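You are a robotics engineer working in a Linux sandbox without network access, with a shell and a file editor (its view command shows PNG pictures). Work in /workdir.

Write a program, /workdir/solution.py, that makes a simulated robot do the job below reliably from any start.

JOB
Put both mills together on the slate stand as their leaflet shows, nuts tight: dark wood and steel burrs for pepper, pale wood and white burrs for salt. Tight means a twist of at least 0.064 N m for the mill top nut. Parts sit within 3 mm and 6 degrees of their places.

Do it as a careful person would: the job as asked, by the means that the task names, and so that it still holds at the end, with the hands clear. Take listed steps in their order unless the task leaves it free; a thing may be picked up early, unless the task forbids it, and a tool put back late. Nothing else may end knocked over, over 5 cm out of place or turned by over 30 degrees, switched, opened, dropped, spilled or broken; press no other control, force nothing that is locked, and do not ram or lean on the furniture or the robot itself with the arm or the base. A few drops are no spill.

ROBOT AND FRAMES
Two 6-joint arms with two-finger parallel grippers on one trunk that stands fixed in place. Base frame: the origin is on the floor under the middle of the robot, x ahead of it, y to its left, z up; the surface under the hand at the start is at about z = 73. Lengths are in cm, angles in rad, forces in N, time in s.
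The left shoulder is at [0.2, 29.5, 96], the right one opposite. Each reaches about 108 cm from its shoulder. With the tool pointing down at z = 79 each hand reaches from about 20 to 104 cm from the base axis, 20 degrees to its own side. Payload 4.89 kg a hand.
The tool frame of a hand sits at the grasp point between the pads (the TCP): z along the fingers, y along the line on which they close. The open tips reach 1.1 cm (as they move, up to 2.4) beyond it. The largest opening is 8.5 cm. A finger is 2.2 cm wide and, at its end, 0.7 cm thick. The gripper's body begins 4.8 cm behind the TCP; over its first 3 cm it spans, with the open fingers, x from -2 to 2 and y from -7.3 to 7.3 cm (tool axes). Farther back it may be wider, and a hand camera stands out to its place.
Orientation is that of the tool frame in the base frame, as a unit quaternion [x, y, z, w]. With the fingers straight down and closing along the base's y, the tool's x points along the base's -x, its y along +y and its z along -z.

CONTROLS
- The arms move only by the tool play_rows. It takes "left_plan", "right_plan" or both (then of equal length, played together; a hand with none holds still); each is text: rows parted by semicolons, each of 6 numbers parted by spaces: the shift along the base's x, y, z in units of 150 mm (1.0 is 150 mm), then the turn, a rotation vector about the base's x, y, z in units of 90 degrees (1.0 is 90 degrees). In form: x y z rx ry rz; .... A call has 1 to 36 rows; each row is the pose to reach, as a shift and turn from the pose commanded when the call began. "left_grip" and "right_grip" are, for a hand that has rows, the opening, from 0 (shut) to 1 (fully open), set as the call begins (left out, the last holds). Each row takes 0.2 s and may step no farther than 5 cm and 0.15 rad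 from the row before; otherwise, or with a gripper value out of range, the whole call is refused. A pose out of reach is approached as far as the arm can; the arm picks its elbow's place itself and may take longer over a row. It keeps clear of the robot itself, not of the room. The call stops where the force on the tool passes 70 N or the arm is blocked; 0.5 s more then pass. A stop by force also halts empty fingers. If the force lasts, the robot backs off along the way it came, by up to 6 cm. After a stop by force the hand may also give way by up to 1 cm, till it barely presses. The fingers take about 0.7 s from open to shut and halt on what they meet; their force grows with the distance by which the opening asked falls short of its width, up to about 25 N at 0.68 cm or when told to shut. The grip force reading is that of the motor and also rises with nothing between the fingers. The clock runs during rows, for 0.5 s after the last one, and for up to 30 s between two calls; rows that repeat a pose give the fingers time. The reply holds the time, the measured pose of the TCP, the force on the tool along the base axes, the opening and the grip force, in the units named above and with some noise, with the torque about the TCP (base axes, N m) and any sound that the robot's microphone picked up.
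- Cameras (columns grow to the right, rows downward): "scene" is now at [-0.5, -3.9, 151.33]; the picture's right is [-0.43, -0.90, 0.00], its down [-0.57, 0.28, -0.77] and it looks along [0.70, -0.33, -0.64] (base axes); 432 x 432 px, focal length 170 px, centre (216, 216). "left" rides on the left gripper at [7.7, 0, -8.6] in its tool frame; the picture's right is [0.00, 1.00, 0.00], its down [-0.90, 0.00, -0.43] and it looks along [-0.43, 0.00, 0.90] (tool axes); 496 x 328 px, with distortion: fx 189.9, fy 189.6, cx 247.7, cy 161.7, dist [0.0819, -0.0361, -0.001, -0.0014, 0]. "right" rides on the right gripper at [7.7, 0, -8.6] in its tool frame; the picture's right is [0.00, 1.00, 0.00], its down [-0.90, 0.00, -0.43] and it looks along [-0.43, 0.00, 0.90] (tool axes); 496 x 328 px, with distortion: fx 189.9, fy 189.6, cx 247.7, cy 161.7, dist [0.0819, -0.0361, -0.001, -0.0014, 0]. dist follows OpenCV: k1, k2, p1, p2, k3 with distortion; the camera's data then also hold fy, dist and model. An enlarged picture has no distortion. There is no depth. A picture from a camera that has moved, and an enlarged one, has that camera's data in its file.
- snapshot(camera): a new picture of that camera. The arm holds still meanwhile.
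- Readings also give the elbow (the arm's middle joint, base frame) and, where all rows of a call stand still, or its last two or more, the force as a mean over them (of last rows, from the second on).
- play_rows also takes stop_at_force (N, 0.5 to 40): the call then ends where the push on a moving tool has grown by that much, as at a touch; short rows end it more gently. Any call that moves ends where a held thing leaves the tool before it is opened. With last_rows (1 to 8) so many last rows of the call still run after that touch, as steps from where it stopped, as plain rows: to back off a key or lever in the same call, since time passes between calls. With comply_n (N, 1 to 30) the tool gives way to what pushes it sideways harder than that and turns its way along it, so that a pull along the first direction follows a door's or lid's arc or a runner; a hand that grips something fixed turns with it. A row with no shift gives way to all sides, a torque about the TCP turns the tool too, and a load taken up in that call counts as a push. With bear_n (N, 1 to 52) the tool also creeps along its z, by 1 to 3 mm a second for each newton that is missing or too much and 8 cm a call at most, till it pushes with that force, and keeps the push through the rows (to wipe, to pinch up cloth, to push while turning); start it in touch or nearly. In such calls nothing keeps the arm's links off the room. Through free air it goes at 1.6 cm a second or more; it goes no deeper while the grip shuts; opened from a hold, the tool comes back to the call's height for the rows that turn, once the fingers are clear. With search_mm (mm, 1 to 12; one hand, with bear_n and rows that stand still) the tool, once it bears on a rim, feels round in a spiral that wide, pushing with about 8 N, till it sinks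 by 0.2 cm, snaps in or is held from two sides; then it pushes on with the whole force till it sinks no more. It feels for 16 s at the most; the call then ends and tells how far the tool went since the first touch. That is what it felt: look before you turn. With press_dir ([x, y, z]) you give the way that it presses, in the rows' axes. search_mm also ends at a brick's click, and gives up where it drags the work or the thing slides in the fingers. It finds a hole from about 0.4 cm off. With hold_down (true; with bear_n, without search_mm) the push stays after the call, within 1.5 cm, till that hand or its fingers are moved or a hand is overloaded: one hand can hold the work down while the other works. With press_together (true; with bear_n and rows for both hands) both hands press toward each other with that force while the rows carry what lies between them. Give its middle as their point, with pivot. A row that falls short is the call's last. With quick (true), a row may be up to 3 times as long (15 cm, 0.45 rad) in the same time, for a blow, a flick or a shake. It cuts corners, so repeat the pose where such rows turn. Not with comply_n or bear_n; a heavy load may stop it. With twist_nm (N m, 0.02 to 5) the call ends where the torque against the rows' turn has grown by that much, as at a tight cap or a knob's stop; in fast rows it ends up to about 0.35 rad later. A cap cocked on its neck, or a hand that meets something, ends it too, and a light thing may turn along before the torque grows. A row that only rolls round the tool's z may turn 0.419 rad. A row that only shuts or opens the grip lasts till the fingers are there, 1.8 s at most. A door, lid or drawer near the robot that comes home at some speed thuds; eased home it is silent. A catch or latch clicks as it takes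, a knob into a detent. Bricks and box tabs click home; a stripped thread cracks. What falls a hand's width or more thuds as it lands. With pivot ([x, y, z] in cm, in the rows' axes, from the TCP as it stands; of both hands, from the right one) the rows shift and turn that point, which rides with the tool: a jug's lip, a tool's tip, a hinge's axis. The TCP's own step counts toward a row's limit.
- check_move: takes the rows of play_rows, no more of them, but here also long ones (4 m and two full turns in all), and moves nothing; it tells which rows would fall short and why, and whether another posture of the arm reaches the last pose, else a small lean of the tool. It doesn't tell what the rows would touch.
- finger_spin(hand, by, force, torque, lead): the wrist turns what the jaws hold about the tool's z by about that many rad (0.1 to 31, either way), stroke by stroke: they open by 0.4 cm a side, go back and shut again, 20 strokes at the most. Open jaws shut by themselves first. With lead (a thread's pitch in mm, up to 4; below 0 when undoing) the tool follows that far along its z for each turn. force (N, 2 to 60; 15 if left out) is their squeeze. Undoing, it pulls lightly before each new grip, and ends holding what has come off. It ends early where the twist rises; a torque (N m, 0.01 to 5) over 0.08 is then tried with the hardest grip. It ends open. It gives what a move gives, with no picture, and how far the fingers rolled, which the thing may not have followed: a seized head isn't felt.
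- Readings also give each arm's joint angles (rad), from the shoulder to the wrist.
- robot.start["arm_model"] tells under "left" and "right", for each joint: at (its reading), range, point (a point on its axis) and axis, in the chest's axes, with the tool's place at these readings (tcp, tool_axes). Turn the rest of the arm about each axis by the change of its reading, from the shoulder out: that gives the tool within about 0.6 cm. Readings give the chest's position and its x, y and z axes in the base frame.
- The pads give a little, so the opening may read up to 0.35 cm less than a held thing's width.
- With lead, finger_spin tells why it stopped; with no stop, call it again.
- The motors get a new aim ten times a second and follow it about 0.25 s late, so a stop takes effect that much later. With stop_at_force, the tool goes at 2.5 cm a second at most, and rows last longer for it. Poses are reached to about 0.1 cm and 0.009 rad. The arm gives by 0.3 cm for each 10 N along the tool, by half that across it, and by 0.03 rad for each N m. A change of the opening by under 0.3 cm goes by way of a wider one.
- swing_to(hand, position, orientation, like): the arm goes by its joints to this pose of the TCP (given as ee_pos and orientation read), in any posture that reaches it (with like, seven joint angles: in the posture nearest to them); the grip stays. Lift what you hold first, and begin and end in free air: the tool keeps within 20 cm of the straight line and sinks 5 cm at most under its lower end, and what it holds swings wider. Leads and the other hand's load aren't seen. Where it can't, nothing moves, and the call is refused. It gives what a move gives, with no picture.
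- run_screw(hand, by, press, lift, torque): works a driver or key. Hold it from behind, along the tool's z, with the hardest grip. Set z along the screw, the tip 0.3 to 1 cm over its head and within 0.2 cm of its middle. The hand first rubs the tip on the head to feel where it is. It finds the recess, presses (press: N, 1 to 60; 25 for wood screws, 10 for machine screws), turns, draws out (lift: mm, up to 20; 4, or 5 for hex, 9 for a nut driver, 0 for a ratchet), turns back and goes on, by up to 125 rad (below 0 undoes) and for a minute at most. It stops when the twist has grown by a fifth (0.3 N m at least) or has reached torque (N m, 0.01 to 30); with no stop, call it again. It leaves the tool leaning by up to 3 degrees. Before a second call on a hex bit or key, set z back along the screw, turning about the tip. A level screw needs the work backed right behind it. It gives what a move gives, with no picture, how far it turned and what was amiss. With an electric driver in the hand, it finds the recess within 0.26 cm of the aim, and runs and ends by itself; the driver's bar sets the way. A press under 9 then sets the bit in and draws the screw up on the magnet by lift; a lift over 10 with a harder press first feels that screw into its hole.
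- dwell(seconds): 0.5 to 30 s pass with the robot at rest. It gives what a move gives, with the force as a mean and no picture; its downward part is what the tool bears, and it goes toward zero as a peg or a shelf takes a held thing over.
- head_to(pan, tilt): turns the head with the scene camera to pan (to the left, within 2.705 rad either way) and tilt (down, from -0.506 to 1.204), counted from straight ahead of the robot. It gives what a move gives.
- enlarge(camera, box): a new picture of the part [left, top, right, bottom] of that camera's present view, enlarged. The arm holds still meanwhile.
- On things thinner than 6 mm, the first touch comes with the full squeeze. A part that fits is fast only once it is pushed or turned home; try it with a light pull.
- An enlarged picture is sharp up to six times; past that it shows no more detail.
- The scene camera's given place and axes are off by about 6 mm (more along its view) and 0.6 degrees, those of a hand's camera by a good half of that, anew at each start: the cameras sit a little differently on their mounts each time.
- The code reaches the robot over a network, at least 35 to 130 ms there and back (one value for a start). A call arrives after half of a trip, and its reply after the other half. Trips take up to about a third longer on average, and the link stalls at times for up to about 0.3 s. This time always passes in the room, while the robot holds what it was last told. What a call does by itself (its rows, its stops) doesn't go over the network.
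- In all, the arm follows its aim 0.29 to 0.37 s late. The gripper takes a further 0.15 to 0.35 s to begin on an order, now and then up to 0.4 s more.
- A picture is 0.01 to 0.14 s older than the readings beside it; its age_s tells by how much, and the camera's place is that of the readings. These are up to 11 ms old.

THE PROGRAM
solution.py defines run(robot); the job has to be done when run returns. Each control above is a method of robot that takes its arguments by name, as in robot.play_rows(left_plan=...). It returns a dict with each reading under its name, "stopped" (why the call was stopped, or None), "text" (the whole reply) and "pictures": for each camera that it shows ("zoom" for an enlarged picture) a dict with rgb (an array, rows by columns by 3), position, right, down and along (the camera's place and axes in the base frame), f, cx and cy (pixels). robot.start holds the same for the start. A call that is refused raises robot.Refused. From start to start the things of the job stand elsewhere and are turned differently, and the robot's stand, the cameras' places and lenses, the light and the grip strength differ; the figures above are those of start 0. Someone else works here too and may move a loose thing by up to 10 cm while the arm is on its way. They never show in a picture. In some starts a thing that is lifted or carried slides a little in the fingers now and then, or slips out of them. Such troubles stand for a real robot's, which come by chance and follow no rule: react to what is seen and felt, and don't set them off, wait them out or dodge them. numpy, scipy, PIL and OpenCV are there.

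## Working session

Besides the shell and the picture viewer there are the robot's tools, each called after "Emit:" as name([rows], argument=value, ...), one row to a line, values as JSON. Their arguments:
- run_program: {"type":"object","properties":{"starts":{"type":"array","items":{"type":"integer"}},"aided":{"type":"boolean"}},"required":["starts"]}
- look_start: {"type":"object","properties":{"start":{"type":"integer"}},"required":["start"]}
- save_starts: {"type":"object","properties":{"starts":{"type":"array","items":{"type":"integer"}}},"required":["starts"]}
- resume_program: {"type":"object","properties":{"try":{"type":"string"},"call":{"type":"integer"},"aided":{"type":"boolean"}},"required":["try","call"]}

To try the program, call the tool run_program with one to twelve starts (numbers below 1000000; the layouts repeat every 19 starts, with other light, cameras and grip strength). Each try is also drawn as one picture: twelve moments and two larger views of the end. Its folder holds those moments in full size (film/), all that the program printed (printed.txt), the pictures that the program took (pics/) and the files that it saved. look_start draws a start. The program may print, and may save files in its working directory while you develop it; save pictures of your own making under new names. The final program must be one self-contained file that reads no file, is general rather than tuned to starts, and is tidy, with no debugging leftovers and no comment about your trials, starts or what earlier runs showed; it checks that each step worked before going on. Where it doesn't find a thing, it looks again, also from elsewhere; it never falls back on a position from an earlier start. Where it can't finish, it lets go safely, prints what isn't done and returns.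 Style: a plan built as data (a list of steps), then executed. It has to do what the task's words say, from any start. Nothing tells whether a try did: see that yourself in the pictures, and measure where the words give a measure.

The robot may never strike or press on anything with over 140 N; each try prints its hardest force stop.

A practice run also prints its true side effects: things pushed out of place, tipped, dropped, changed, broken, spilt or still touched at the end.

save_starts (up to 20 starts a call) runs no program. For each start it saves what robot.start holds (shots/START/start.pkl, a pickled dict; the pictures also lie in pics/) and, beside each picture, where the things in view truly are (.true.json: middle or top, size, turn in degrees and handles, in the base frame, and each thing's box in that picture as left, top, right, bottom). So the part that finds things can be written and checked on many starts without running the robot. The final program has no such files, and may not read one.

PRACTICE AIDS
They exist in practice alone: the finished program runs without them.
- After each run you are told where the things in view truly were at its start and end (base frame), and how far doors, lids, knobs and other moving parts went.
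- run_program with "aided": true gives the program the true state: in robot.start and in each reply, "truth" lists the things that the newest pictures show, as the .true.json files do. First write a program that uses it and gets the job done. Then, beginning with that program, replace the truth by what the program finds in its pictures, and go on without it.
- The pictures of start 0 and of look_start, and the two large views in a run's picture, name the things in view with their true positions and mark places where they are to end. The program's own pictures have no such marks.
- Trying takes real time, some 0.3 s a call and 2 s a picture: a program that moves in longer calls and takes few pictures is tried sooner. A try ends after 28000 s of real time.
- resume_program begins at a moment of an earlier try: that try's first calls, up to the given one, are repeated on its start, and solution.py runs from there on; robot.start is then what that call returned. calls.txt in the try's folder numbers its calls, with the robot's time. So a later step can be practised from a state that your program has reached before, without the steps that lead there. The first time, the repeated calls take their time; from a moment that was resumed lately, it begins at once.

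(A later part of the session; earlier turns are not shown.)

Emit:
run_program(starts=[57,58,59,60,61,63,65,67,69,70,73,75], aided=true)

```text
start 57: the program ran to its end; ended at 1098 s after 447 calls; force stops 0; side effects: none; picture: runs/016_start57/film.png
truly, at the start (base frame, cm): slate mill stand middle [66.5, -23.3, 74.6], turned -96.0 degrees; foot ring middle [60.2, -4.5, 73.8], turned -52.0 degrees; steel burr shaft middle [78.4, -11.5, 80.3], turned -85.0 degrees; steel burr ring middle [62.4, 4.5, 73.6], turned -76.0 degrees; burr spring middle [55.8, 13.3, 73.6], turned 3.0 degrees; pepper mill body middle [52.5, 3.9, 76.8], turned 72.0 degrees; top bearing middle [69.6, -7.7, 73.8], turned 70.0 degrees; pepper mill head middle [76.5, 7.4, 74.7], turned -17.0 degrees; foot ring middle [41.5, -46.5, 73.8], turned 132.0 degrees; ceramic burr shaft middle [78.1, -31.7, 80.3], turned -90.0 degrees; ceramic burr ring middle [56.3, -20.7, 73.6], turned -128.0 degrees; burr spring middle [51.7, -56.2, 74.1], turned -77.0 degrees; salt mill body middle [82.7, -47.6, 76.8], turned 177.0 degrees; top bearing middle [55.9, -49.3, 73.8], turned 117.0 degrees; salt mill head middle [60.9, -40.5, 74.7], turned -41.0 degrees; mill top nut middle [49.4, -23.1, 73.8], turned 92.0 degrees
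truly, at the end (base frame, cm): slate mill stand middle [66.5, -23.3, 74.6], turned -96.0 degrees; foot ring middle [66.9, -18.7, 76.2], turned -47.0 degrees; steel burr shaft middle [66.9, -18.6, 82.2], turned -95.0 degrees; steel burr ring middle [62.4, 4.5, 73.6], turned -76.0 degrees; burr spring middle [55.8, 13.3, 73.6], turned 3.0 degrees; pepper mill body middle [52.5, 3.9, 76.8], turned 72.0 degrees; top bearing middle [66.0, -27.7, 84.6], turned 77.0 degrees; pepper mill head middle [76.5, 7.4, 74.7], turned -17.0 degrees; foot ring middle [66.0, -27.8, 76.2], turned 122.0 degrees; ceramic burr shaft middle [66.0, -27.8, 82.2], turned -98.0 degrees; ceramic burr ring middle [66.0, -27.8, 77.1], turned -118.0 degrees; burr spring middle [66.0, -27.8, 78.8], turned 5.0 degrees; salt mill body middle [66.0, -27.8, 80.8], turned 139.0 degrees; top bearing middle [55.9, -49.3, 73.8], turned 117.0 degrees; salt mill head middle [65.9, -27.7, 86.3], turned -36.0 degrees; mill top nut middle [49.4, -23.1, 73.8], turned 92.0 degrees
white burr shaft ok 207; pale body ok 399; top bearing ok 62; pale head ok 52

start 58: the program ran to its end; ended at 1569 s after 686 calls; force stops 0; side effects: none; picture: runs/016_start58/film.png
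truly, at the start (base frame, cm): slate mill stand middle [65.9, -22.9, 74.6], turned -93.0 degrees; foot ring middle [50.3, -17.6, 73.8], turned 127.0 degrees; steel burr shaft middle [75.4, -18.8, 80.3], turned -90.0 degrees; steel burr ring middle [61.8, -7.8, 73.6], turned 1.0 degrees; burr spring middle [47.3, -12.3, 74.1], turned 171.0 degrees; pepper mill body middle [60.1, 0.6, 76.8], turned 76.0 degrees; top bearing middle [68.0, -3.1, 73.8], turned 16.0 degrees; pepper mill head middle [49.5, 13.3, 74.7], turned -104.0 degrees; foot ring middle [47.4, -35.6, 73.8], turned 89.0 degrees; ceramic burr shaft middle [76.7, -28.7, 80.3], turned -90.0 degrees; ceramic burr ring middle [70.4, -36.9, 73.6], turned -173.0 degrees; burr spring middle [73.5, -30.2, 74.1], turned 150.0 degrees; salt mill body middle [41.8, -47.4, 76.8], turned 19.0 degrees; top bearing middle [55.6, -26.7, 73.8], turned -159.0 degrees; salt mill head middle [71.5, -47.3, 74.7], turned 21.0 degrees; mill top nut middle [46.2, -7.2, 73.8], turned 59.0 degrees
truly, at the end (base frame, cm): slate mill stand middle [65.9, -22.9, 74.6], turned -93.0 degrees; foot ring middle [65.6, -27.4, 76.2], turned -128.0 degrees; steel burr shaft middle [66.1, -18.2, 82.2], turned 86.0 degrees; steel burr ring middle [66.1, -18.3, 77.1], turned 33.0 degrees; burr spring middle [66.1, -18.2, 78.8], turned -167.0 degrees; pepper mill body middle [66.1, -18.2, 80.8], turned 57.0 degrees; top bearing middle [68.0, -3.1, 73.8], turned 16.0 degrees; pepper mill head middle [66.2, -18.1, 86.3], turned -106.0 degrees; foot ring middle [66.1, -18.3, 76.2], turned 94.0 degrees; ceramic burr shaft middle [65.7, -27.5, 82.2], turned -93.0 degrees; ceramic burr ring middle [70.4, -36.9, 73.6], turned -173.0 degrees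; burr spring middle [73.5, -30.2, 74.1], turned 150.0 degrees; salt mill body middle [41.8, -47.4, 76.8], turned 19.0 degrees; top bearing middle [66.1, -18.2, 84.6], turned -160.0 degrees; salt mill head middle [71.5, -47.3, 74.7], turned 21.0 degrees; mill top nut middle [46.2, -7.2, 73.8], turned 59.0 degrees
steel burr shaft ok 342; steel burr ring ok 63; top bearing ok 62; dark head ok 132

start 59: the program ran to its end; ended at 1230 s after 480 calls; force stops 0; side effects: none; picture: runs/016_start59/film.png
truly, at the start (base frame, cm): slate mill stand middle [70.8, -25.5, 74.6], turned -96.0 degrees; foot ring middle [59.9, -21.9, 73.8], turned -176.0 degrees; steel burr shaft middle [81.7, -22.3, 80.3], turned -90.0 degrees; steel burr ring middle [66.7, -5.9, 73.6], turned 51.0 degrees; burr spring middle [77.5, 4.4, 74.1], turned 151.0 degrees; pepper mill body middle [50.7, 0.6, 76.8], turned 40.0 degrees; top bearing middle [78.7, -5.4, 73.8], turned 32.0 degrees; pepper mill head middle [46.3, -9.7, 74.7], turned 54.0 degrees; foot ring middle [47.3, -23.3, 73.8], turned -11.0 degrees; ceramic burr shaft middle [81.7, -33.7, 80.3], turned -90.0 degrees; ceramic burr ring middle [70.9, -49.7, 73.6], turned -67.0 degrees; burr spring middle [80.5, -53.5, 74.1], turned 158.0 degrees; salt mill body middle [49.4, -49.3, 76.8], turned 121.0 degrees; top bearing middle [57.6, -44.9, 73.8], turned 34.0 degrees; salt mill head middle [87.1, -59.2, 74.7], turned -163.0 degrees; mill top nut middle [48.9, -16.0, 73.8], turned -9.0 degrees
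truly, at the end (base frame, cm): slate mill stand middle [70.8, -25.5, 74.6], turned -96.0 degrees; foot ring middle [70.2, -30.1, 76.2], turned -170.0 degrees; steel burr shaft middle [71.3, -20.9, 82.2], turned -96.0 degrees; steel burr ring middle [71.4, -21.0, 77.1], turned 62.0 degrees; burr spring middle [71.3, -20.8, 78.8], turned 133.0 degrees; pepper mill body middle [71.3, -20.9, 80.8], turned 44.0 degrees; top bearing middle [71.3, -20.9, 84.6], turned 33.0 degrees; pepper mill head middle [71.3, -20.9, 86.3], turned 41.0 degrees; foot ring middle [71.4, -21.0, 76.2], turned -6.0 degrees; ceramic burr shaft middle [70.2, -30.1, 82.2], turned -6.0 degrees; ceramic burr ring middle [70.9, -49.7, 73.6], turned -67.0 degrees; burr spring middle [80.5, -53.5, 74.1], turned 158.0 degrees; salt mill body middle [49.4, -49.3, 76.8], turned 121.0 degrees; top bearing middle [57.6, -44.9, 73.8], turned 34.0 degrees; salt mill head middle [87.1, -59.2, 74.7], turned -163.0 degrees; mill top nut middle [48.9, -16.0, 73.8], turned -9.0 degrees
steel burr shaft ok 298; white burr shaft ok 242; dark head ok 146

start 60: the program ran to its end; ended at 1316 s after 674 calls; force stops 0; side effects: none; picture: runs/016_start60/film.png
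truly, at the start (base frame, cm): slate mill stand middle [68.1, -32.3, 74.6], turned -86.0 degrees; foot ring middle [46.5, -41.8, 73.8], turned 29.0 degrees; steel burr shaft middle [81.7, -27.3, 80.3], turned -90.0 degrees; steel burr ring middle [51.9, -9.4, 73.6], turned 0.0 degrees; burr spring middle [63.9, -4.9, 74.1], turned -83.0 degrees; pepper mill body middle [80.3, -4.8, 76.8], turned -148.0 degrees; top bearing middle [60.9, -17.3, 73.8], turned -20.0 degrees; pepper mill head middle [50.7, -30.1, 74.7], turned -35.0 degrees; foot ring middle [57.1, -40.1, 73.8], turned -133.0 degrees; ceramic burr shaft middle [78.7, -38.5, 80.3], turned -94.0 degrees; ceramic burr ring middle [44.9, -57.7, 73.6], turned -124.0 degrees; burr spring middle [77.4, -29.1, 74.1], turned 38.0 degrees; salt mill body middle [66.8, -59.0, 76.8], turned 62.0 degrees; top bearing middle [62.2, -51.2, 73.8], turned 159.0 degrees; salt mill head middle [75.8, -59.0, 74.7], turned 67.0 degrees; mill top nut middle [69.8, -10.9, 73.8], turned -28.0 degrees
truly, at the end (base frame, cm): slate mill stand middle [68.2, -32.3, 74.6], turned -86.0 degrees; foot ring middle [67.8, -27.8, 76.2], turned 37.0 degrees; steel burr shaft middle [78.2, -27.5, 79.6], turned -88.0 degrees; steel burr ring middle [51.9, -9.4, 73.6], turned 0.0 degrees; burr spring middle [63.9, -4.9, 74.1], turned -83.0 degrees; pepper mill body middle [80.3, -4.8, 76.8], turned -148.0 degrees; top bearing middle [60.9, -17.3, 73.8], turned -20.0 degrees; pepper mill head middle [50.7, -30.1, 74.7], turned -35.0 degrees; foot ring middle [68.5, -36.9, 76.2], turned -113.0 degrees; ceramic burr shaft middle [78.7, -38.5, 80.3], turned -94.0 degrees; ceramic burr ring middle [44.9, -57.7, 73.6], turned -124.0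 degrees; burr spring middle [77.4, -29.1, 74.1], turned 38.0 degrees; salt mill body middle [66.8, -59.0, 76.8], turned 62.0 degrees; top bearing middle [62.2, -51.2, 73.8], turned 159.0 degrees; salt mill head middle [75.8, -59.0, 74.7], turned 67.0 degrees; mill top nut middle [69.8, -10.9, 73.8], turned -28.0 degrees
foot ring ok 174; foot ring ok 133; steel burr shaft FAIL 936

start 61: the program ran to its end; ended at 1774 s after 789 calls; force stops 0; side effects: none; picture: runs/016_start61/film.png
truly, at the start (base frame, cm): slate mill stand middle [72.8, -24.0, 74.6], turned -92.0 degrees; foot ring middle [62.7, -10.3, 73.8], turned 95.0 degrees; steel burr shaft middle [86.7, -17.3, 80.3], turned -90.0 degrees; steel burr ring middle [62.2, -35.4, 73.6], turned 117.0 degrees; burr spring middle [56.7, -2.8, 74.1], turned -167.0 degrees; pepper mill body middle [65.1, -2.5, 76.8], turned 158.0 degrees; top bearing middle [72.5, -10.3, 73.8], turned 29.0 degrees; pepper mill head middle [61.0, -23.2, 74.7], turned 175.0 degrees; foot ring middle [70.0, -42.3, 73.8], turned -66.0 degrees; ceramic burr shaft middle [86.4, -27.9, 80.3], turned -88.0 degrees; ceramic burr ring middle [48.1, -35.8, 73.6], turned -162.0 degrees; salt mill body middle [52.4, -54.8, 76.8], turned -56.0 degrees; top bearing middle [75.1, -58.9, 73.8], turned 149.0 degrees; salt mill head middle [98.5, -48.0, 74.7], turned 57.0 degrees; mill top nut middle [55.3, -25.2, 73.8], turned 21.0 degrees; mill top nut middle [80.4, -34.9, 73.8], turned -91.0 degrees
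truly, at the end (base frame, cm): slate mill stand middle [72.8, -24.0, 74.6], turned -92.0 degrees; foot ring middle [73.0, -19.4, 76.2], turned 75.0 degrees; steel burr shaft middle [93.4, -17.4, 78.5], turned -84.0 degrees; steel burr ring middle [62.2, -35.4, 73.6], turned 117.0 degrees; burr spring middle [56.7, -2.8, 74.1], turned -167.0 degrees; pepper mill body middle [65.1, -2.5, 76.8], turned 158.0 degrees; top bearing middle [72.7, -28.6, 84.6], turned -8.0 degrees; pepper mill head middle [61.0, -23.2, 74.7], turned 175.0 degrees; foot ring middle [72.7, -28.7, 76.2], turned -110.0 degrees; ceramic burr shaft middle [72.7, -28.6, 82.2], turned -92.0 degrees; ceramic burr ring middle [72.7, -28.6, 77.1], turned -158.0 degrees; salt mill body middle [72.7, -28.6, 80.8], turned 29.0 degrees; top bearing middle [75.1, -58.9, 73.8], turned 149.0 degrees; salt mill head middle [72.7, -28.5, 86.3], turned 134.0 degrees; mill top nut middle [55.3, -25.2, 73.8], turned 21.0 degrees; mill top nut middle [80.4, -34.9, 73.8], turned -91.0 degrees
steel burr shaft FAIL 734; white burr shaft ok 256; pale head ok 250

start 63: the program ran to its end; ended at 1429 s after 559 calls; force stops 0; side effects: none; picture: runs/016_start63/film.png
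truly, at the start (base frame, cm): slate mill stand middle [66.2, -22.8, 74.6], turned -100.0 degrees; foot ring middle [54.0, -33.6, 73.8], turned 174.0 degrees; steel burr shaft middle [77.5, -16.3, 80.3], turned -89.0 degrees; steel burr ring middle [75.0, 4.3, 73.6], turned 9.0 degrees; burr spring middle [65.2, -37.2, 74.1], turned -11.0 degrees; pepper mill body middle [77.7, 15.8, 76.8], turned 124.0 degrees; top bearing middle [71.4, -2.9, 73.8], turned 111.0 degrees; pepper mill head middle [44.5, -5.8, 74.7], turned -39.0 degrees; foot ring middle [60.8, -5.2, 73.8], turned -165.0 degrees; ceramic burr shaft middle [77.9, -29.4, 80.3], turned -90.0 degrees; ceramic burr ring middle [51.3, -16.0, 73.6], turned 95.0 degrees; burr spring middle [73.9, -59.3, 74.1], turned 59.0 degrees; salt mill body middle [71.7, -45.1, 76.8], turned -99.0 degrees; top bearing middle [38.4, -50.9, 73.8], turned -18.0 degrees; salt mill head middle [53.9, -44.4, 74.7], turned -16.0 degrees; mill top nut middle [45.6, -18.2, 73.8], turned -7.0 degrees
truly, at the end (base frame, cm): slate mill stand middle [66.2, -22.8, 74.6], turned -100.0 degrees; foot ring middle [67.0, -18.2, 76.2], turned -171.0 degrees; steel burr shaft middle [67.0, -18.3, 82.2], turned -98.0 degrees; steel burr ring middle [67.0, -18.2, 77.1], turned 22.0 degrees; burr spring middle [67.0, -18.2, 78.8], turned 5.0 degrees; pepper mill body middle [66.9, -18.2, 80.8], turned 132.0 degrees; top bearing middle [66.9, -18.3, 84.6], turned 113.0 degrees; pepper mill head middle [66.9, -18.3, 86.3], turned -55.0 degrees; foot ring middle [65.4, -27.3, 76.2], turned -69.0 degrees; ceramic burr shaft middle [65.4, -27.3, 82.2], turned 76.0 degrees; ceramic burr ring middle [51.2, -16.0, 73.6], turned 95.0 degrees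; burr spring middle [73.9, -59.3, 74.1], turned 59.0 degrees; salt mill body middle [71.7, -45.1, 76.8], turned -99.0 degrees; top bearing middle [38.4, -50.9, 73.8], turned -18.0 degrees; salt mill head middle [53.9, -44.4, 74.7], turned -16.0 degrees; mill top nut middle [45.6, -18.2, 73.8], turned -7.0 degrees
foot ring ok 178; foot ring ok 211; steel burr shaft ok 358; white burr shaft ok 229; dark head ok 140

start 65: the program ran to its end; ended at 901 s after 418 calls; force stops 0; side effects: none; picture: runs/016_start65/film.png
truly, at the start (base frame, cm): slate mill stand middle [64.5, -28.0, 74.6], turned -90.0 degrees; foot ring middle [57.5, 13.2, 73.8], turned 175.0 degrees; steel burr shaft middle [75.6, -23.2, 80.3], turned -86.0 degrees; steel burr ring middle [84.3, 5.4, 73.6], turned 6.0 degrees; burr spring middle [72.7, -36.4, 74.1], turned 6.0 degrees; pepper mill body middle [40.5, -26.8, 76.8], turned 160.0 degrees; top bearing middle [65.9, -6.7, 73.8], turned 114.0 degrees; pepper mill head middle [67.0, 11.2, 74.7], turned 150.0 degrees; foot ring middle [56.8, -10.0, 73.8], turned -138.0 degrees; ceramic burr shaft middle [76.7, -33.7, 80.3], turned -90.0 degrees; ceramic burr ring middle [68.4, -13.3, 73.6], turned 73.0 degrees; burr spring middle [61.6, -45.1, 74.1], turned -147.0 degrees; salt mill body middle [47.5, -48.8, 76.8], turned 73.0 degrees; top bearing middle [48.8, -32.2, 73.8], turned -6.0 degrees; salt mill head middle [48.7, -40.6, 74.7], turned 56.0 degrees; mill top nut middle [52.0, 0.7, 73.8], turned 171.0 degrees
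truly, at the end (base frame, cm): slate mill stand middle [64.5, -28.0, 74.6], turned -90.0 degrees; foot ring middle [64.4, -32.6, 76.2], turned -180.0 degrees; steel burr shaft middle [64.5, -23.4, 82.2], turned -90.0 degrees; steel burr ring middle [84.3, 5.4, 73.6], turned 6.0 degrees; burr spring middle [72.7, -36.4, 74.1], turned 6.0 degrees; pepper mill body middle [40.5, -26.8, 76.8], turned 160.0 degrees; top bearing middle [64.5, -32.5, 84.6], turned 118.0 degrees; pepper mill head middle [67.0, 11.2, 74.7], turned 150.0 degrees; foot ring middle [64.5, -23.4, 76.2], turned -133.0 degrees; ceramic burr shaft middle [64.5, -32.6, 82.2], turned -90.0 degrees; ceramic burr ring middle [64.5, -32.6, 77.1], turned 106.0 degrees; burr spring middle [64.4, -32.6, 78.8], turned -142.0 degrees; salt mill body middle [64.5, -32.6, 80.8], turned 86.0 degrees; top bearing middle [48.8, -32.2, 73.8], turned -6.0 degrees; salt mill head middle [64.5, -32.6, 86.3], turned 54.0 degrees; mill top nut middle [52.0, 0.7, 73.8], turned 171.0 degrees
pale body ok 146; pale head ok 178

start 67: the program ran to its end; ended at 1603 s after 739 calls; force stops 0; side effects: none; picture: runs/016_start67/film.png
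truly, at the start (base frame, cm): slate mill stand middle [60.8, -28.7, 74.6], turned -83.0 degrees; foot ring middle [45.3, -22.3, 73.8], turned -106.0 degrees; steel burr shaft middle [70.7, -23.6, 80.3], turned -92.0 degrees; steel burr ring middle [35.5, -20.0, 73.6], turned 148.0 degrees; burr spring middle [47.1, -28.0, 74.1], turned 126.0 degrees; pepper mill body middle [70.4, -6.5, 76.8], turned 18.0 degrees; top bearing middle [71.7, 9.5, 73.8], turned 128.0 degrees; pepper mill head middle [49.2, -3.3, 74.7], turned -108.0 degrees; foot ring middle [44.1, -44.5, 73.8], turned -102.0 degrees; ceramic burr shaft middle [71.2, -34.6, 80.3], turned -94.0 degrees; ceramic burr ring middle [59.8, -14.1, 73.6], turned 11.0 degrees; burr spring middle [72.0, -49.8, 74.1], turned -58.0 degrees; salt mill body middle [69.0, -57.2, 76.8], turned 1.0 degrees; top bearing middle [66.9, -51.2, 73.8], turned 16.0 degrees; salt mill head middle [35.9, -27.7, 74.7], turned -124.0 degrees; mill top nut middle [58.3, -6.7, 73.8], turned -83.0 degrees
truly, at the end (base frame, cm): slate mill stand middle [60.8, -28.7, 74.6], turned -83.0 degrees; foot ring middle [61.4, -33.3, 76.2], turned -96.0 degrees; steel burr shaft middle [60.2, -24.2, 82.2], turned -90.0 degrees; steel burr ring middle [35.5, -20.0, 73.6], turned 148.0 degrees; burr spring middle [61.4, -33.3, 78.8], turned 114.0 degrees; pepper mill body middle [70.4, -6.5, 76.8], turned 18.0 degrees; top bearing middle [61.4, -33.3, 84.6], turned 135.0 degrees; pepper mill head middle [49.2, -3.3, 74.7], turned -108.0 degrees; foot ring middle [60.2, -24.2, 76.2], turned -98.0 degrees; ceramic burr shaft middle [61.4, -33.3, 82.2], turned 7.0 degrees; ceramic burr ring middle [61.4, -33.3, 77.1], turned 37.0 degrees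; burr spring middle [72.0, -49.8, 74.1], turned -58.0 degrees; salt mill body middle [61.4, -33.3, 80.8], turned 56.0 degrees; top bearing middle [66.9, -51.2, 73.8], turned 16.0 degrees; salt mill head middle [61.3, -33.4, 86.3], turned -129.0 degrees; mill top nut middle [58.3, -6.7, 73.8], turned -83.0 degrees
foot ring ok 177; white burr shaft ok 875; pale head ok 147

start 69: the program ran to its end; ended at 1756 s after 724 calls; force stops 0; side effects: none; picture: runs/016_start69/film.png
truly, at the start (base frame, cm): slate mill stand middle [61.7, -28.1, 74.6], turned -88.0 degrees; foot ring middle [70.3, -2.0, 73.8], turned 95.0 degrees; steel burr shaft middle [72.3, -17.3, 80.3], turned -93.0 degrees; steel burr ring middle [52.5, -3.0, 73.6], turned 14.0 degrees; burr spring middle [52.6, -25.2, 74.1], turned 149.0 degrees; pepper mill body middle [60.6, 15.2, 76.8], turned 120.0 degrees; top bearing middle [30.1, -13.7, 73.8], turned -34.0 degrees; pepper mill head middle [39.1, -25.2, 74.7], turned -93.0 degrees; foot ring middle [60.4, -46.6, 73.8], turned -27.0 degrees; ceramic burr shaft middle [71.1, -28.7, 80.3], turned -89.0 degrees; ceramic burr ring middle [51.5, -52.2, 73.6], turned 49.0 degrees; burr spring middle [64.4, -3.5, 74.1], turned 111.0 degrees; salt mill body middle [71.4, -47.0, 76.8], turned -1.0 degrees; top bearing middle [44.5, -44.6, 73.8], turned 25.0 degrees; salt mill head middle [65.8, -54.3, 74.7], turned 175.0 degrees; mill top nut middle [47.0, -34.2, 73.8], turned -8.0 degrees
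truly, at the end (base frame, cm): slate mill stand middle [61.7, -28.1, 74.6], turned -88.0 degrees; foot ring middle [61.6, -23.6, 76.2], turned 135.0 degrees; steel burr shaft middle [61.6, -23.5, 82.2], turned -88.0 degrees; steel burr ring middle [61.5, -23.6, 77.1], turned 18.0 degrees; burr spring middle [52.6, -25.2, 74.1], turned 149.0 degrees; pepper mill body middle [61.5, -23.6, 80.8], turned 124.0 degrees; pepper mill head middle [61.6, -23.6, 86.3], turned -92.0 degrees; foot ring middle [61.8, -32.7, 76.2], turned 126.0 degrees; ceramic burr shaft middle [61.8, -32.8, 82.2], turned -89.0 degrees; ceramic burr ring middle [51.5, -52.2, 73.6], turned 49.0 degrees; burr spring middle [61.6, -23.5, 78.8], turned 118.0 degrees; salt mill body middle [71.4, -47.0, 76.8], turned -1.0 degrees; top bearing middle [44.5, -44.6, 73.8], turned 25.0 degrees; salt mill head middle [65.8, -54.3, 74.7], turned 175.0 degrees; mill top nut middle [47.0, -34.2, 73.8], turned -8.0 degrees; mill top nut middle [54.1, -41.0, 73.8], turned -105.0 degrees
foot ring ok 230; steel burr shaft ok 364; white burr shaft ok 313; steel burr ring ok 155; dark body ok 205; top bearing ok 144; dark head ok 134

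start 70: the program ran to its end; ended at 713 s after 383 calls; force stops 0; side effects: none; picture: runs/016_start70/film.png
truly, at the start (base frame, cm): slate mill stand middle [62.9, -31.8, 74.6], turned -92.0 degrees; foot ring middle [50.7, -24.9, 73.8], turned 135.0 degrees; steel burr shaft middle [72.7, -28.3, 80.3], turned -90.0 degrees; steel burr ring middle [34.8, -32.0, 73.6], turned -70.0 degrees; burr spring middle [70.1, -1.5, 74.1], turned -71.0 degrees; pepper mill body middle [51.8, 3.7, 76.8], turned 149.0 degrees; top bearing middle [55.6, -16.3, 73.8], turned -59.0 degrees; pepper mill head middle [43.3, -40.6, 74.7], turned -9.0 degrees; foot ring middle [52.5, -56.2, 73.8], turned 95.0 degrees; ceramic burr shaft middle [72.3, -38.2, 80.3], turned -88.0 degrees; ceramic burr ring middle [46.1, -48.8, 73.6], turned 135.0 degrees; burr spring middle [72.6, -34.7, 75.7], turned -171.0 degrees; salt mill body middle [59.6, -50.5, 76.8], turned -1.0 degrees; top bearing middle [53.9, -41.2, 73.8], turned 109.0 degrees; salt mill head middle [82.4, -62.4, 74.7], turned 119.0 degrees; mill top nut middle [71.3, -7.2, 73.8], turned -22.0 degrees
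truly, at the end (base frame, cm): slate mill stand middle [62.9, -31.8, 74.6], turned -92.0 degrees; foot ring middle [62.7, -36.4, 76.2], turned 140.0 degrees; steel burr shaft middle [72.1, -22.9, 75.5], turned -39.0 degrees; steel burr ring middle [34.8, -32.0, 73.6], turned -70.0 degrees; burr spring middle [70.1, -1.5, 74.1], turned -71.0 degrees; pepper mill body middle [51.8, 3.7, 76.8], turned 149.0 degrees; top bearing middle [55.6, -16.3, 73.8], turned -59.0 degrees; pepper mill head middle [43.3, -40.6, 74.7], turned -9.0 degrees; foot ring middle [63.0, -27.2, 76.2], turned 100.0 degrees; ceramic burr shaft middle [72.3, -38.2, 80.3], turned -88.0 degrees; ceramic burr ring middle [46.1, -48.8, 73.6], turned 135.0 degrees; burr spring middle [72.6, -34.7, 75.7], turned -171.0 degrees; salt mill body middle [59.6, -50.5, 76.8], turned -1.0 degrees; top bearing middle [53.9, -41.2, 73.8], turned 109.0 degrees; salt mill head middle [82.4, -62.4, 74.7], turned 119.0 degrees; mill top nut middle [71.3, -7.2, 73.8], turned -22.0 degrees
steel burr shaft FAIL 455

start 73: the program ran to its end; ended at 1654 s after 697 calls; force stops 0; side effects: none; picture: runs/016_start73/film.png
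truly, at the start (base frame, cm): slate mill stand middle [61.6, -36.2, 74.6], turned -94.0 degrees; foot ring middle [54.9, -12.7, 73.8], turned -138.0 degrees; steel burr shaft middle [70.6, -26.0, 80.3], turned -90.0 degrees; steel burr ring middle [68.4, -4.6, 73.6], turned -74.0 degrees; burr spring middle [59.6, -51.0, 74.1], turned 137.0 degrees; pepper mill body middle [77.2, -7.7, 76.8], turned -120.0 degrees; top bearing middle [59.5, 7.7, 73.8], turned 161.0 degrees; pepper mill head middle [33.7, -11.3, 74.7], turned 70.0 degrees; foot ring middle [48.1, -22.6, 73.8], turned 77.0 degrees; ceramic burr shaft middle [71.6, -40.8, 80.3], turned -94.0 degrees; ceramic burr ring middle [50.0, -36.9, 73.6], turned 162.0 degrees; burr spring middle [67.4, -58.1, 74.1], turned 1.0 degrees; salt mill body middle [45.2, -46.8, 76.8], turned -137.0 degrees; top bearing middle [62.6, -56.2, 73.8], turned 150.0 degrees; salt mill head middle [36.5, -57.5, 74.7], turned 2.0 degrees; mill top nut middle [34.3, -20.9, 73.8], turned 83.0 degrees
truly, at the end (base frame, cm): slate mill stand middle [61.6, -36.2, 74.6], turned -94.0 degrees; foot ring middle [61.9, -31.5, 76.2], turned -133.0 degrees; steel burr shaft middle [61.9, -31.6, 82.2], turned -91.0 degrees; steel burr ring middle [68.4, -4.6, 73.6], turned -74.0 degrees; burr spring middle [61.3, -40.8, 78.8], turned 167.0 degrees; pepper mill body middle [77.2, -7.7, 76.8], turned -120.0 degrees; top bearing middle [61.3, -40.8, 84.6], turned 169.0 degrees; pepper mill head middle [33.7, -11.3, 74.7], turned 70.0 degrees; foot ring middle [61.2, -40.7, 76.2], turned -58.0 degrees; ceramic burr shaft middle [61.3, -40.8, 82.2], turned -90.0 degrees; ceramic burr ring middle [61.2, -40.8, 77.1], turned 169.0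 degrees; burr spring middle [67.4, -58.1, 74.1], turned 1.0 degrees; salt mill body middle [61.3, -40.8, 80.8], turned -132.0 degrees; top bearing middle [62.6, -56.2, 73.8], turned 150.0 degrees; salt mill head middle [61.3, -40.8, 86.3], turned 19.0 degrees; mill top nut middle [34.3, -20.9, 73.8], turned 83.0 degrees
foot ring ok 368; steel burr shaft ok 560; white burr shaft ok 183; pale head ok 145

start 75: the program ran to its end; ended at 1823 s after 720 calls; force stops 0; side effects: none; picture: runs/016_start75/film.png
truly, at the start (base frame, cm): slate mill stand middle [62.7, -35.7, 74.6], turned -93.0 degrees; foot ring middle [47.9, -37.6, 73.8], turned -91.0 degrees; steel burr shaft middle [71.7, -32.3, 80.3], turned -90.0 degrees; steel burr ring middle [39.0, -38.2, 73.6], turned -34.0 degrees; burr spring middle [63.9, -5.9, 74.1], turned 91.0 degrees; pepper mill body middle [66.7, -12.7, 76.8], turned -126.0 degrees; top bearing middle [42.3, -28.9, 73.8], turned 176.0 degrees; pepper mill head middle [47.5, -17.4, 74.7], turned -42.0 degrees; foot ring middle [40.8, -66.5, 73.8], turned 150.0 degrees; ceramic burr shaft middle [71.7, -43.7, 80.3], turned -90.0 degrees; ceramic burr ring middle [57.9, -18.4, 73.6], turned 80.0 degrees; burr spring middle [56.7, -23.3, 74.1], turned -24.0 degrees; salt mill body middle [44.3, -52.4, 76.8], turned 163.0 degrees; top bearing middle [53.5, -46.7, 73.8], turned -157.0 degrees; salt mill head middle [63.8, -51.9, 74.7], turned 60.0 degrees; mill top nut middle [37.5, -13.1, 73.8], turned -131.0 degrees
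truly, at the end (base frame, cm): slate mill stand middle [62.7, -35.7, 74.6], turned -93.0 degrees; foot ring middle [62.5, -40.3, 76.2], turned -87.0 degrees; steel burr shaft middle [62.9, -31.0, 82.2], turned 87.0 degrees; steel burr ring middle [62.9, -31.1, 77.1], turned -29.0 degrees; burr spring middle [63.0, -31.0, 78.8], turned 130.0 degrees; pepper mill body middle [62.9, -31.1, 80.8], turned -122.0 degrees; top bearing middle [62.9, -31.0, 84.6], turned -177.0 degrees; pepper mill head middle [55.9, -35.3, 75.4], turned 92.0 degrees; foot ring middle [62.9, -31.1, 76.2], turned 155.0 degrees; ceramic burr shaft middle [62.5, -40.3, 82.2], turned -1.0 degrees; ceramic burr ring middle [58.8, -18.2, 73.6], turned 82.0 degrees; burr spring middle [56.7, -23.3, 74.1], turned -24.0 degrees; salt mill body middle [44.3, -52.4, 76.8], turned 163.0 degrees; top bearing middle [53.5, -46.7, 73.8], turned -157.0 degrees; salt mill head middle [63.8, -51.9, 74.7], turned 60.0 degrees; mill top nut middle [37.5, -13.1, 73.8], turned -131.0 degrees
steel burr shaft ok 328; white burr shaft ok 231; dark head FAIL 722
```

```bash
cd /workdir && ls && wc -l src/*.py && cat show.sh
```

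```text
__pycache__
bench0.pkl
bench1.pkl
bench11.pkl
bench13.pkl
bench15.pkl
bench16.pkl
bench18.pkl
bench2.pkl
bench3.pkl
bench4.pkl
bench5.pkl
bench6.pkl
bench7.pkl
bench9.pkl
build.sh
cases015.pkl
dev.py
devtail.py
drops015.pkl
e1.py
e2.py
e3.py
e4.py
e5.py
e6.py
e7.py
e8.py
layouts.py
lib0.py
mont.py
mounts.pkl
pics
runs
shots
show.sh
sol_012.py
sol_014.py
sol_015.py
sol_016.py
solution.py
src
start0
stress.py
t1.py
t10.py
t11.py
t12.py
t13.py
t14.py
t15.py
t16.py
t17.py
t18.py
t19.py
t2.py
t20.py
t21.py
t22.py
t23.py
t24.py
t25.py
t26.py
t27.py
t28.py
t29.py
t3.py
t30.py
t31.py
t32.py
t33.py
t34.py
t35.py
t36.py
t37.py
t4.py
t5.py
t5b.py
t6.py
t7.py
t8.py
t9.py
tools.py
truepose.pkl
   54 src/a_base.py
  213 src/b_shapes.py
  234 src/c_vision.py
  471 src/d_scene.py
  292 src/e_reach.py
   96 src/f_hand.py
  409 src/g_job.py
 1769 total
#!/bin/sh
# show.sh run pattern : the log from the DROP of that part up to its RESULT, briefly
awk -v p="$2" '/DROP/ && $0~p {on=1} on{print} on&&/RESULT/{on=0; print "-----"}' runs/$1/log.txt | grep -vE "play_rows \{'right_grip|let_go|_accept  \(\) |dbg slide|  fit  |find  |photograph_|sighted <(thing|None).*-> \[|SOUND" | grep -vE "sighted .* 0.60 -> \[" | sed -E 's/ +/ /g; s/stopped in row ([0-9]+) \(right hand\): /STOP\1 /; s/the force on the tool changed.*//; s/cpu[0-9]+//' | cut -c1-${3:-200}
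```

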